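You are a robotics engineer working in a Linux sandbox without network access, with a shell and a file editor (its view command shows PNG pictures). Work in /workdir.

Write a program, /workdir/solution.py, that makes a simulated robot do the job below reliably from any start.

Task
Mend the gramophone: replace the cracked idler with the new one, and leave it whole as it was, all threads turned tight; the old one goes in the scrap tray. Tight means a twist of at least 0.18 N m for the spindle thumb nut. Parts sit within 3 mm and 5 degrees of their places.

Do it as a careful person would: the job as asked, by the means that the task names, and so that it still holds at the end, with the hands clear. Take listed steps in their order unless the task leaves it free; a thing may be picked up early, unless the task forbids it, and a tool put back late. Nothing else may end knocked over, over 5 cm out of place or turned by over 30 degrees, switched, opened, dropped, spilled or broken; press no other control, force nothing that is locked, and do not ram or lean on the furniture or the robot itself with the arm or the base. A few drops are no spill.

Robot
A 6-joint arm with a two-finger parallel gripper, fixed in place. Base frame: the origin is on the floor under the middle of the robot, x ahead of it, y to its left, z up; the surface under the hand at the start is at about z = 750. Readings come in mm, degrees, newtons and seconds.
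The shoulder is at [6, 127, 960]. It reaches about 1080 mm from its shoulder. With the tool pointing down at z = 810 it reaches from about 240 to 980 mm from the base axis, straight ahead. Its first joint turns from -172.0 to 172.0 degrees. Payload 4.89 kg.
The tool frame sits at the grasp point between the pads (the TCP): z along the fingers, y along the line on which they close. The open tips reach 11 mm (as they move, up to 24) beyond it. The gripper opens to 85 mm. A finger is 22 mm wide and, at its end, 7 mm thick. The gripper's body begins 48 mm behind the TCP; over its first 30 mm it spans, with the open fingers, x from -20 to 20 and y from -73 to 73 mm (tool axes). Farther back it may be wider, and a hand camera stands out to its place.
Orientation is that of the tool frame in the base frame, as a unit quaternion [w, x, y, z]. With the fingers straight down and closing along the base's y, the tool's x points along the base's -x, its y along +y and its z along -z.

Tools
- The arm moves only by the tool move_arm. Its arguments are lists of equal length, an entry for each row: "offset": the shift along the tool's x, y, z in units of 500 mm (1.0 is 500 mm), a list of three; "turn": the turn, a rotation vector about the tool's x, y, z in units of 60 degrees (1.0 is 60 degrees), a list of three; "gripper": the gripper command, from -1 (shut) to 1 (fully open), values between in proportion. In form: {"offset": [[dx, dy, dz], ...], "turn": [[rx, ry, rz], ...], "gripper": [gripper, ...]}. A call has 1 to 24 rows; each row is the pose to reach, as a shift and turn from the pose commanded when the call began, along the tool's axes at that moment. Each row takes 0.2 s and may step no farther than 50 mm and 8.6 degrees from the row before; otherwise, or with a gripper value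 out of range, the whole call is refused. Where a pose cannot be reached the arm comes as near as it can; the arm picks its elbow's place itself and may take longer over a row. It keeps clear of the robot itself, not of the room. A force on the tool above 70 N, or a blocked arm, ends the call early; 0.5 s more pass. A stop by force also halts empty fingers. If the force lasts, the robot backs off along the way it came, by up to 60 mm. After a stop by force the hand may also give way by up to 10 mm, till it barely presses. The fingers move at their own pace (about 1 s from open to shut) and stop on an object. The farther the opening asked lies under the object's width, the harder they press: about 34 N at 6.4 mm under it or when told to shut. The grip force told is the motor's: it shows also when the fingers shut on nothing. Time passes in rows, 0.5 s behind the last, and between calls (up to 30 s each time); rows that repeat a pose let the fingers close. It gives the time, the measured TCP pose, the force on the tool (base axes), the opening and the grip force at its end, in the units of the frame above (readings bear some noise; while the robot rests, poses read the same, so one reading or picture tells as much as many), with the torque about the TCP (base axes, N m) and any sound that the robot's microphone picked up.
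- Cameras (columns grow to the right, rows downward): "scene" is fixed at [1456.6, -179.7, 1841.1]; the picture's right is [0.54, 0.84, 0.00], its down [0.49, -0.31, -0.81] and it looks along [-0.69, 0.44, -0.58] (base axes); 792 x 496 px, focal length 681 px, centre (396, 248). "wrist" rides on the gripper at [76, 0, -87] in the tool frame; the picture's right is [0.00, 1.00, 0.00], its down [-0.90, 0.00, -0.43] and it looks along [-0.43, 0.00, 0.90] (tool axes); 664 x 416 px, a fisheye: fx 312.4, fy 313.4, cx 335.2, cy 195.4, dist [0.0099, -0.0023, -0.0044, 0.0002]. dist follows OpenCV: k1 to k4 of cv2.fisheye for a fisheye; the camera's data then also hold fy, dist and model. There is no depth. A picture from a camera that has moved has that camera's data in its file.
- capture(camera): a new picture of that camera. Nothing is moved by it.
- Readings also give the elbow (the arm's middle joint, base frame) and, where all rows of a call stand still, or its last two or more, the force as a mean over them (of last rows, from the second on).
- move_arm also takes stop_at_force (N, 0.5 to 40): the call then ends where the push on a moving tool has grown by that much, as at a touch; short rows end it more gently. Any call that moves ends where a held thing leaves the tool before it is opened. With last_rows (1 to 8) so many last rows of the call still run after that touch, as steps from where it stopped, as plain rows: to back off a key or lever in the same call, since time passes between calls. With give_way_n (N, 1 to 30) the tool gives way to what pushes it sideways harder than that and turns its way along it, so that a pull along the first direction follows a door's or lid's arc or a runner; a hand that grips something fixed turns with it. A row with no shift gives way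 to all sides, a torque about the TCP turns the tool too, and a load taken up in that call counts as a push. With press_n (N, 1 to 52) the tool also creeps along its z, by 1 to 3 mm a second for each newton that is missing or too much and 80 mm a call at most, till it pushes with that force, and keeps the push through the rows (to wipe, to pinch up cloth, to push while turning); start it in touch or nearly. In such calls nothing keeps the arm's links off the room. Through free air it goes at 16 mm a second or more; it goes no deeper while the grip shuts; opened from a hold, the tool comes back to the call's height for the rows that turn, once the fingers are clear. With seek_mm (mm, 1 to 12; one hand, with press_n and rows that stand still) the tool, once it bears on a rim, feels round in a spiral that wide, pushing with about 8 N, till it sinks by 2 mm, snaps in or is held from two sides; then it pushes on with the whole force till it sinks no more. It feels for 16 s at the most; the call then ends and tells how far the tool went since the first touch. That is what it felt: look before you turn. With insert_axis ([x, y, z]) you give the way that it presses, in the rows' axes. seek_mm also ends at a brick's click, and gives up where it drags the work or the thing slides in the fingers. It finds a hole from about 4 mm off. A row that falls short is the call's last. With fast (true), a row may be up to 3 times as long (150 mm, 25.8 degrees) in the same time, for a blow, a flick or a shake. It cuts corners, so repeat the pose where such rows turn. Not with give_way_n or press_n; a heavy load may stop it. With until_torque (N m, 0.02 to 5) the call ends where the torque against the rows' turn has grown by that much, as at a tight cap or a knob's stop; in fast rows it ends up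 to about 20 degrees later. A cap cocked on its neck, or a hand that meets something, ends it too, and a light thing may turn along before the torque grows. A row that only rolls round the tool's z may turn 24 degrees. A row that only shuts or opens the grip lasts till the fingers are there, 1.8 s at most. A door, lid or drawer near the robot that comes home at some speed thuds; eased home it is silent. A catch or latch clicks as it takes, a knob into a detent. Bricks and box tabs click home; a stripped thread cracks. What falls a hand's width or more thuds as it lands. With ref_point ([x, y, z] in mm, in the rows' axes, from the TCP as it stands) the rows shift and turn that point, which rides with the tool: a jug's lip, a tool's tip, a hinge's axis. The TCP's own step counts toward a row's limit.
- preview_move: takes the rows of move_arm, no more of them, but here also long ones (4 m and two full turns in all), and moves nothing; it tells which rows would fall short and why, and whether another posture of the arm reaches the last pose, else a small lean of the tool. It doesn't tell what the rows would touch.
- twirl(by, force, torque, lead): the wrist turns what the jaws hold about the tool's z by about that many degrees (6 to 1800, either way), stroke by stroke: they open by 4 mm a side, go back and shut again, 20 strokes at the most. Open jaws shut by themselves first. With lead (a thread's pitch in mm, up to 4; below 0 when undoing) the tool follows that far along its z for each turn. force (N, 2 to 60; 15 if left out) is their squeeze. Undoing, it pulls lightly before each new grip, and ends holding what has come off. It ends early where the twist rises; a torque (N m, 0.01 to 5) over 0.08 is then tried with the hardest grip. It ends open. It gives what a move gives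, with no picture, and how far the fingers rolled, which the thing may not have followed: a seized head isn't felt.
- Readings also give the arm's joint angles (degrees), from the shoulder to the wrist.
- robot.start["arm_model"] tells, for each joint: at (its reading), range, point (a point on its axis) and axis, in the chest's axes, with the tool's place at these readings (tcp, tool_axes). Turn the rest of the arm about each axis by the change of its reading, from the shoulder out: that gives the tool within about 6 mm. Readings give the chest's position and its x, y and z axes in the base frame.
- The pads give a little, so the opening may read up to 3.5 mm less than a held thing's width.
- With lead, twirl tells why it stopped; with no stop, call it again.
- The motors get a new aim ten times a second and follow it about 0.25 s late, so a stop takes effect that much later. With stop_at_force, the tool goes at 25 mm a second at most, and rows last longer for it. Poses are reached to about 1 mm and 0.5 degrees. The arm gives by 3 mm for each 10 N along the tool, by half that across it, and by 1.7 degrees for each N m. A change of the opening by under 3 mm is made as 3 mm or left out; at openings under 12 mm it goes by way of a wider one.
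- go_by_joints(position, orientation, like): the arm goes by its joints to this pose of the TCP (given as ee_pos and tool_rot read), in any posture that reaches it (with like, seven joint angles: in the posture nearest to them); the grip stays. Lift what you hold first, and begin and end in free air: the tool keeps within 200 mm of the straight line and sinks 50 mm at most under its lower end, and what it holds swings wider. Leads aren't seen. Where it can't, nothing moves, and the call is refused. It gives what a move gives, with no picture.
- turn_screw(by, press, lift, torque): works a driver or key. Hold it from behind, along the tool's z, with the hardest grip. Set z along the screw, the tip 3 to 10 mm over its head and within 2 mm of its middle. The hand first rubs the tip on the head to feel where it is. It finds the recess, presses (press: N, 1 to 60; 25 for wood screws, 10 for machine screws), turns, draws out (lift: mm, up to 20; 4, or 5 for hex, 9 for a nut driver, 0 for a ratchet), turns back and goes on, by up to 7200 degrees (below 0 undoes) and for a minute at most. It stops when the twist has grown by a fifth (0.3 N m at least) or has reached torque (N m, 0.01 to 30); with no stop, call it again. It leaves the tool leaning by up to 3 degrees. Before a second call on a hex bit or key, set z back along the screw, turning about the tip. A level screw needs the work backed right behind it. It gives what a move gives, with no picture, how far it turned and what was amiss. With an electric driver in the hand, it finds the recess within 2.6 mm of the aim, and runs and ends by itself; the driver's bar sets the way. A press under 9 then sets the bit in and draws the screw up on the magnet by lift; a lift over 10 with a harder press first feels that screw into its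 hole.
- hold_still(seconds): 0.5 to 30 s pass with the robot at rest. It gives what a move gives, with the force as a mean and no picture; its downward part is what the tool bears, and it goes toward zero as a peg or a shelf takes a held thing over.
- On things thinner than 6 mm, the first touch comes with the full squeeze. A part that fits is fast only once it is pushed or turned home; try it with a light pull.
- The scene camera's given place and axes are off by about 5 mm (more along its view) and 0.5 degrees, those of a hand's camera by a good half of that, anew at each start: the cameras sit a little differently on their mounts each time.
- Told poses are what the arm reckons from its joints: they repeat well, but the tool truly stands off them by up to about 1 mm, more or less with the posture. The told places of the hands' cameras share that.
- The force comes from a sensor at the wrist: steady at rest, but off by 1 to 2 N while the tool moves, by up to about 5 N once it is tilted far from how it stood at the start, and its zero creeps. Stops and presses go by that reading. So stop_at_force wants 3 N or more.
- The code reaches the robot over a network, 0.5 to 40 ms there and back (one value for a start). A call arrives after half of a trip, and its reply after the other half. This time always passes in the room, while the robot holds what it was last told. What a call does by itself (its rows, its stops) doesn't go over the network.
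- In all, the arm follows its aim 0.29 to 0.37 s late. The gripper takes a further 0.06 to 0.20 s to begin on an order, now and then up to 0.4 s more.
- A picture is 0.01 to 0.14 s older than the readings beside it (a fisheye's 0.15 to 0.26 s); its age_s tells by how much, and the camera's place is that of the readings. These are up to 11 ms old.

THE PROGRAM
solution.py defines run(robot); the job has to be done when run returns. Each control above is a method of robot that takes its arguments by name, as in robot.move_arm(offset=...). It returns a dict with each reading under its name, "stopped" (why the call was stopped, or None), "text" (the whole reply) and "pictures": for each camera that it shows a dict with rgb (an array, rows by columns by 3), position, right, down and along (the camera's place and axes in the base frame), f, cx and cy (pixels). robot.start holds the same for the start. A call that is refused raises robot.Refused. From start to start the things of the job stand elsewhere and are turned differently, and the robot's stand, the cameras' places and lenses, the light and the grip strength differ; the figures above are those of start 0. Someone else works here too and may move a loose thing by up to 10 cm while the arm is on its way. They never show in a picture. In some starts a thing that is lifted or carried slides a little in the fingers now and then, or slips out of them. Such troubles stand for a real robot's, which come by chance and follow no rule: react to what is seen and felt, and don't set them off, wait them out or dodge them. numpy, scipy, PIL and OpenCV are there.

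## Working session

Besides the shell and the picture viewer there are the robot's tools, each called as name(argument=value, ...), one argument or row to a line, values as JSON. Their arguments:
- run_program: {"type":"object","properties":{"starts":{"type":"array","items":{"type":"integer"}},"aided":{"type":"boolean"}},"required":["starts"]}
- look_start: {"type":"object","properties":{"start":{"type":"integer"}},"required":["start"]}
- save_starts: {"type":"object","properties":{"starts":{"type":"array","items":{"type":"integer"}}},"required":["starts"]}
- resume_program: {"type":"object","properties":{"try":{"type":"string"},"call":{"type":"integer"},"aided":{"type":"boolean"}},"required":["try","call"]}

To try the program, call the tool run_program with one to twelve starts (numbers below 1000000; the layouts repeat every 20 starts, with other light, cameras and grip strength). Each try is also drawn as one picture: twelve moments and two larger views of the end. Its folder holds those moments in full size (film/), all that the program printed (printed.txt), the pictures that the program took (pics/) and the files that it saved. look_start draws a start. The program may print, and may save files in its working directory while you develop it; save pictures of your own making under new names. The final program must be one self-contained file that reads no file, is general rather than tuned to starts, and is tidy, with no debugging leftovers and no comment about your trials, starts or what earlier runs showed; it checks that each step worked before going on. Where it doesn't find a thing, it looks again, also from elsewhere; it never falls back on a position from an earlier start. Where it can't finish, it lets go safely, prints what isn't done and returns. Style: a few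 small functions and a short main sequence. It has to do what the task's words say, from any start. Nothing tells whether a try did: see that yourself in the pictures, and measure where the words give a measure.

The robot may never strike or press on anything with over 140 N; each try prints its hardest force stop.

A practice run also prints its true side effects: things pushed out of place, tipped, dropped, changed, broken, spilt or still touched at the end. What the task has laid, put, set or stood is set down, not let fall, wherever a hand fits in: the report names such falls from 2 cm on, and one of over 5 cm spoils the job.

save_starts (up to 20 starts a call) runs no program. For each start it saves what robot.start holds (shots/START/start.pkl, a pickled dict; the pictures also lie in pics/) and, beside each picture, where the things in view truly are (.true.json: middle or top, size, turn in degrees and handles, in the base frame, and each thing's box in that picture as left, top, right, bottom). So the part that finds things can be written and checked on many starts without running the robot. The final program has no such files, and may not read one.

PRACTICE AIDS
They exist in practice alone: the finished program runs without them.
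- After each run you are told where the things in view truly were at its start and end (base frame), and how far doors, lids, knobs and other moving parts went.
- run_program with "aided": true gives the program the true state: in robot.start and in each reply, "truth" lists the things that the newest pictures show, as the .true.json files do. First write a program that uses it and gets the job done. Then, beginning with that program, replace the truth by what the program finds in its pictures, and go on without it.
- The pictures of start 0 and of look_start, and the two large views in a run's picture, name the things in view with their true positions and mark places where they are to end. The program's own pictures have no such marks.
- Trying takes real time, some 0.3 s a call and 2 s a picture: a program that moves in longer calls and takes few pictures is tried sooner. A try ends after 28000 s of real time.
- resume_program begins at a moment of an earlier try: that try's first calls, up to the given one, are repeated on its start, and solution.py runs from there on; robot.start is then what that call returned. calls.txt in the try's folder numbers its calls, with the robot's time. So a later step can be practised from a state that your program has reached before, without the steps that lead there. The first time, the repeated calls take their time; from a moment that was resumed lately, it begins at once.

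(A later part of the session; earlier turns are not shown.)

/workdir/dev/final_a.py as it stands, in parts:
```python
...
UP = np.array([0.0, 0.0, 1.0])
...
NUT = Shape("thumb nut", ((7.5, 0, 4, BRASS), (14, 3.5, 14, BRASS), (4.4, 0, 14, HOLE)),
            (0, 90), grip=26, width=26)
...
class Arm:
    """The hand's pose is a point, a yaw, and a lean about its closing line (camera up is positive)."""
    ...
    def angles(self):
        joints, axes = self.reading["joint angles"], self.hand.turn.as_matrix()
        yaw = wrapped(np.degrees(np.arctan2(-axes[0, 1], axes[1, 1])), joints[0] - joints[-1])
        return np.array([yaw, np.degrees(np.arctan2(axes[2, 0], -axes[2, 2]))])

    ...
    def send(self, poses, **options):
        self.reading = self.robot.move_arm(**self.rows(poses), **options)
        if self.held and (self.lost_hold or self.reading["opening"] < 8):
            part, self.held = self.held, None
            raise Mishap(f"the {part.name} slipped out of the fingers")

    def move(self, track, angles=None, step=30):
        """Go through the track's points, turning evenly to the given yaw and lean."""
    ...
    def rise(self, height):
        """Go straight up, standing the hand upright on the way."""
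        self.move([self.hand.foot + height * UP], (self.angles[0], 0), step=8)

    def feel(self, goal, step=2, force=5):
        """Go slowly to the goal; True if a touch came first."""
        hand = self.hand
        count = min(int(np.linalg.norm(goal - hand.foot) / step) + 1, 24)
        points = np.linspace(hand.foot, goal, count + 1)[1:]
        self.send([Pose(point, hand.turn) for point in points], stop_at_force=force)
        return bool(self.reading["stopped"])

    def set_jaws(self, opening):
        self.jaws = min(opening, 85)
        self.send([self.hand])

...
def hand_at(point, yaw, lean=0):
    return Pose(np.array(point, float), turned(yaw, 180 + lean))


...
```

View /workdir/v/check034.png

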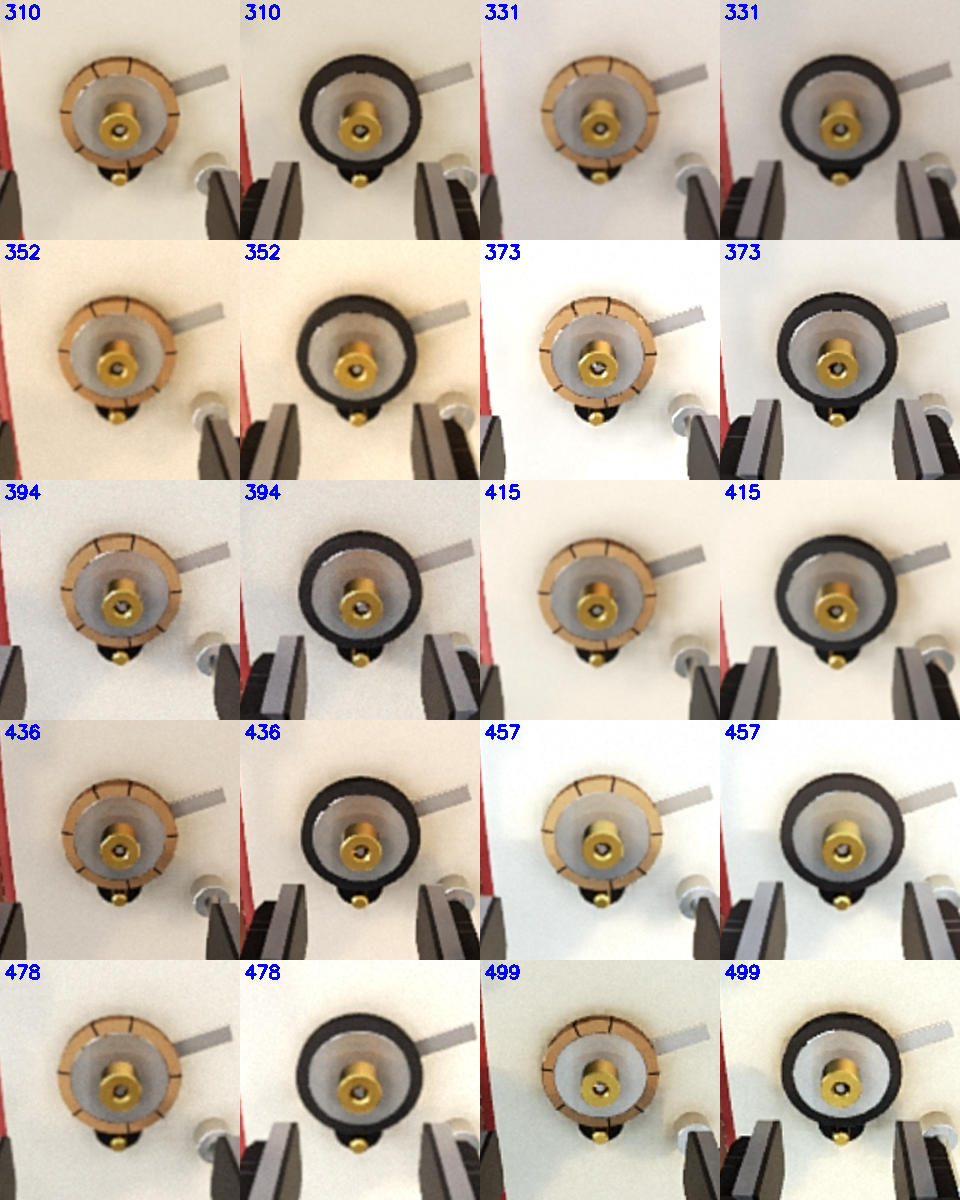

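```bash
cd /workdir && cat > /tmp/probe.py <<'E'

def run(robot):
    arm = Arm(robot)
    def nut():
        return next(t for t in robot.capture(camera='wrist')['truth'] if t['name'] == 'spindle thumb nut')
    t = nut(); yaw = arm.angles[0]; arm.set_jaws(48)
    point = np.array(t['centre'], float) + (NUT.grip - 7) * UP
    arm.move([point + 25 * UP]); arm.feel(point); arm.set_jaws(0)
    zero = robot.hold_still(seconds=1)['torque'][2]; out = [(0, round(zero, 3), nut()['yaw'])]
    for k in range(1, 9):
        arm.send([hand_at(point, yaw - 1.5 * k)] * 3); tq = arm.reading['torque'][2]
        out.append((1.5 * k, round(tq, 3), nut()['yaw']))
        if abs(tq) > 0.23: break
    print('nut yaw before', t['yaw'], '| (hand roll, twist N m, true nut yaw):', out)
    arm.set_jaws(48); arm.rise(60)
E
cat dev/final_a.py /tmp/probe.py > solution.py; python3 - <<'E'
import glob,cv2,numpy as np
fs=sorted(glob.glob('/workdir/runs/034_start457/pics/*_wrist.png'))[16:28]
ims=[cv2.putText(cv2.resize(cv2.imread(f),(400,250)),f[-13:-10],(4,20),0,.7,(0,255,255),2) for f in fs]
cv2.imwrite('/workdir/v/m.png',np.vstack([np.hstack(ims[i:i+3]) for i in range(0,12,3)]))
E
sed -n 62,118p runs/034_start457/calls.txt | awk '{printf "%s:%s ", $1,$4}'
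```

```text
62:move_arm 63:move_arm 64:move_arm 65:move_arm 66:move_arm 67:move_arm 68:move_arm 69:hold_still 70:capture 71:move_arm 72:hold_still 73:capture 74:move_arm 75:hold_still 76:capture 77:move_arm 78:hold_still 79:capture 80:move_arm 81:hold_still 82:capture 83:move_arm 84:hold_still 85:capture 86:move_arm 87:move_arm 88:move_arm 89:move_arm 90:move_arm 91:move_arm 92:move_arm 93:move_arm 94:move_arm 95:move_arm 96:move_arm 97:hold_still 98:capture 99:move_arm 100:hold_still 101:capture 102:move_arm 103:hold_still 104:capture 105:move_arm 106:move_arm 107:hold_still 108:capture 109:move_arm 110:hold_still 111:capture 112:move_arm 113:hold_still 114:capture 115:move_arm 116:move_arm 117:move_arm 118:move_arm 
```

View /workdir/v/m.png

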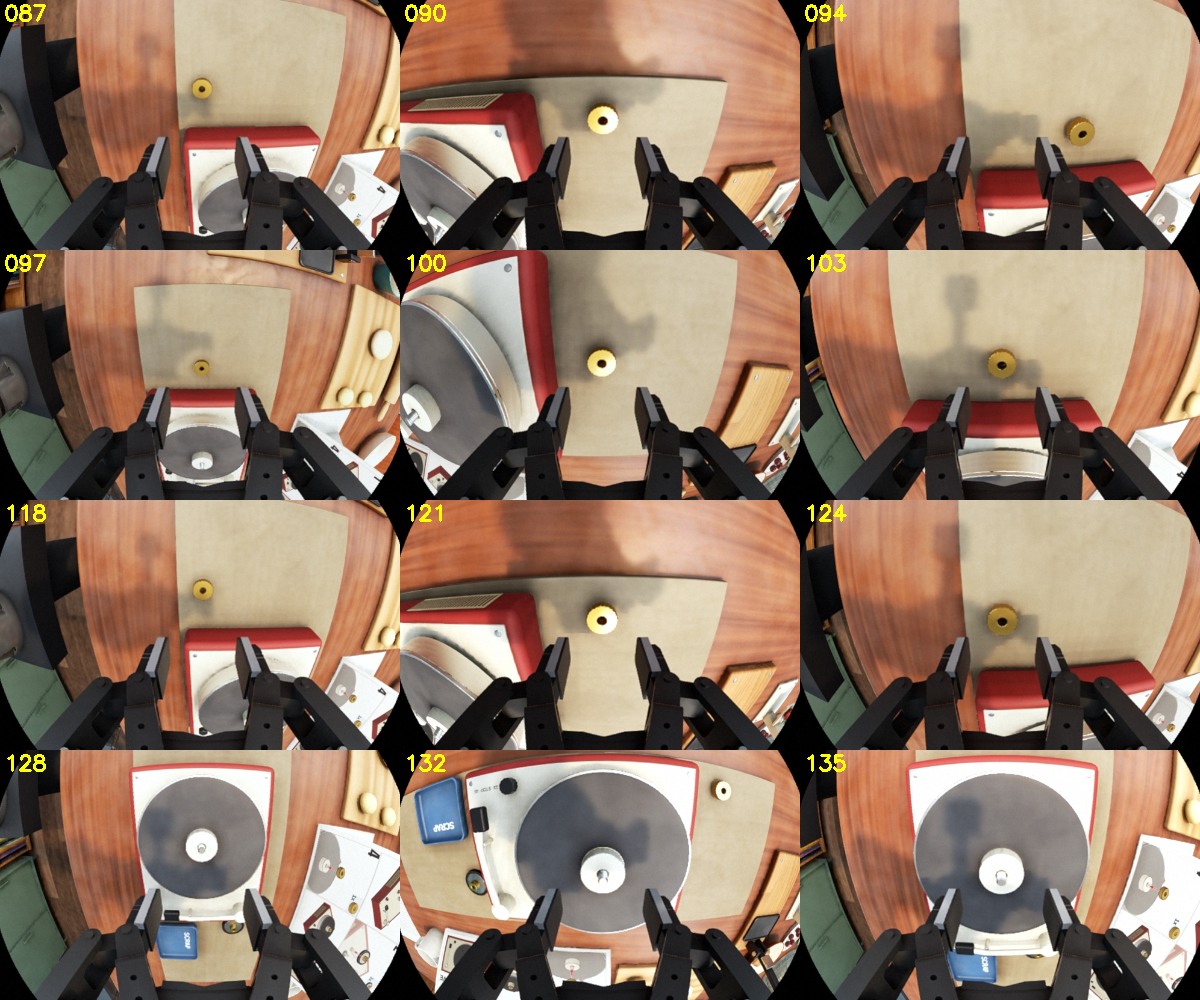

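resume_program(
  try="runs/034_start310",
  call=282,
  aided=true,
)

```text
start 310: the program ran to its end; ended at 991 s after 11 calls; force stops 0; side effects: none; picture: runs/035_start310/film.png
truly, at the start (base frame, mm): gramophone middle [242.0, 462.0, 819.0], turned 9.0 degrees; new idler middle [416.0, 561.0, 771.0], turned 9.0 degrees; gramophone platter middle [212.0, 457.0, 843.0], turned 9.0 degrees; spindle thumb nut middle [212.0, 457.0, 872.0], turned 9.0 degrees; scrap top [486.0, 441.0, 765.0], turned 9.0 degrees; scrap tray middle [486.0, 441.0, 770.0], turned 9.0 degrees
truly, at the end (base frame, mm): gramophone middle [242.0, 462.0, 819.0], turned 9.0 degrees; gramophone platter middle [212.0, 456.0, 843.0], turned 10.0 degrees; spindle thumb nut middle [212.0, 457.0, 872.0], turned -126.0 degrees; cracked idler middle [487.0, 440.0, 775.0], turned 9.0 degrees; scrap top [486.0, 441.0, 765.0], turned 9.0 degrees; repair board middle [298.0, 491.0, 755.0], turned 9.0 degrees; scrap tray middle [486.0, 441.0, 770.0], turned 9.0 degrees; gramophone leaflet middle [320.0, 855.0, 883.0], turned 0.0 degrees
truly, parts that move: nutcracker lever turns from -95 (shut) to 0 (open) degrees: -95 at the start, -95 to -95 on the way, -95 at the end
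nut yaw before -125.0 | (hand roll, twist N m, true nut yaw): [(0, 0.06, -125.0), (1.5, 0.39, -125.0)]
```

resume_program(
  try="runs/034_start415",
  call=284,
  aided=true,
)

```text
start 415: the program ran to its end; ended at 1115 s after 11 calls; force stops 0; side effects: none; picture: runs/036_start415/film.png
truly, at the start (base frame, mm): gramophone middle [313.0, 572.0, 819.0], turned 7.0 degrees; new idler middle [491.0, 665.0, 771.0], turned 7.0 degrees; gramophone platter middle [283.0, 569.0, 843.0], turned 7.0 degrees; spindle thumb nut middle [283.0, 569.0, 872.0], turned 7.0 degrees; scrap top [557.0, 542.0, 765.0], turned 7.0 degrees
truly, at the end (base frame, mm): gramophone middle [313.0, 572.0, 819.0], turned 7.0 degrees; gramophone platter middle [283.0, 568.0, 843.0], turned 7.0 degrees; spindle thumb nut middle [283.0, 568.0, 872.0], turned -79.0 degrees; cracked idler middle [557.0, 541.0, 775.0], turned 7.0 degrees; scrap top [557.0, 542.0, 765.0], turned 7.0 degrees; repair board middle [370.0, 600.0, 755.0], turned 7.0 degrees; scrap tray middle [557.0, 542.0, 770.0], turned 7.0 degrees; gramophone leaflet middle [423.0, 942.0, 883.0], turned 1.0 degrees; masa ball middle [151.0, 951.0, 783.0]
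truly, parts that move: nutcracker lever turns from -95 (shut) to 0 (open) degrees: -95 at the start, -95 to -95 on the way, -95 at the end; cherry stoner plunger slides from 0 (shut) to 34 (open) mm: -0 at the start, -0 to -0 on the way, -0 at the end
nut yaw before -78.0 | (hand roll, twist N m, true nut yaw): [(0, 0.26, -78.0), (1.5, 0.44, -79.0)]
```

```bash
cd /workdir && cp dev/final_a.py solution.py && md5sum solution.py runs/033_start100/solution.py runs/034_start499/solution.py && python3 -c "import solution; print(solution.run)" && tail -16 solution.py && grep -h "Starting\|Stopped" runs/03[34]_*/printed.txt; grep -l "is mended" runs/03[34]_*/printed.txt | wc -l
```

```text
74373b21e5a06a1846857a5d2705c85c  solution.py
74373b21e5a06a1846857a5d2705c85c  runs/033_start100/solution.py
74373b21e5a06a1846857a5d2705c85c  runs/034_start499/solution.py
<function run at 0x7f15a8a76980>
    raise Trouble("the nut doesn't come tight")


def run(robot):
    arm = Arm(robot)
    steps = [find_tray_and_new_idler, take_off_nut, take_off_platter, scrap_cracked_idler,
             fit_new_idler, put_back_platter, screw_nut_tight]
    try:
        bench = survey(arm)
        while steps:
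            steps[0](bench)
            steps.pop(0)
        print("The gramophone is mended.")
    except (Trouble, robot.Refused) as trouble:
        print(f"Stopped: {trouble}. Not done:", ", ".join(step.__name__.replace("_", " ") for step in steps))
    withdraw(arm)
Starting the step again: the nut is still on its thread.
Starting the step again: the platter slipped out of the fingers.
Starting the step again: the thumb nut slipped out of the fingers.
20
```

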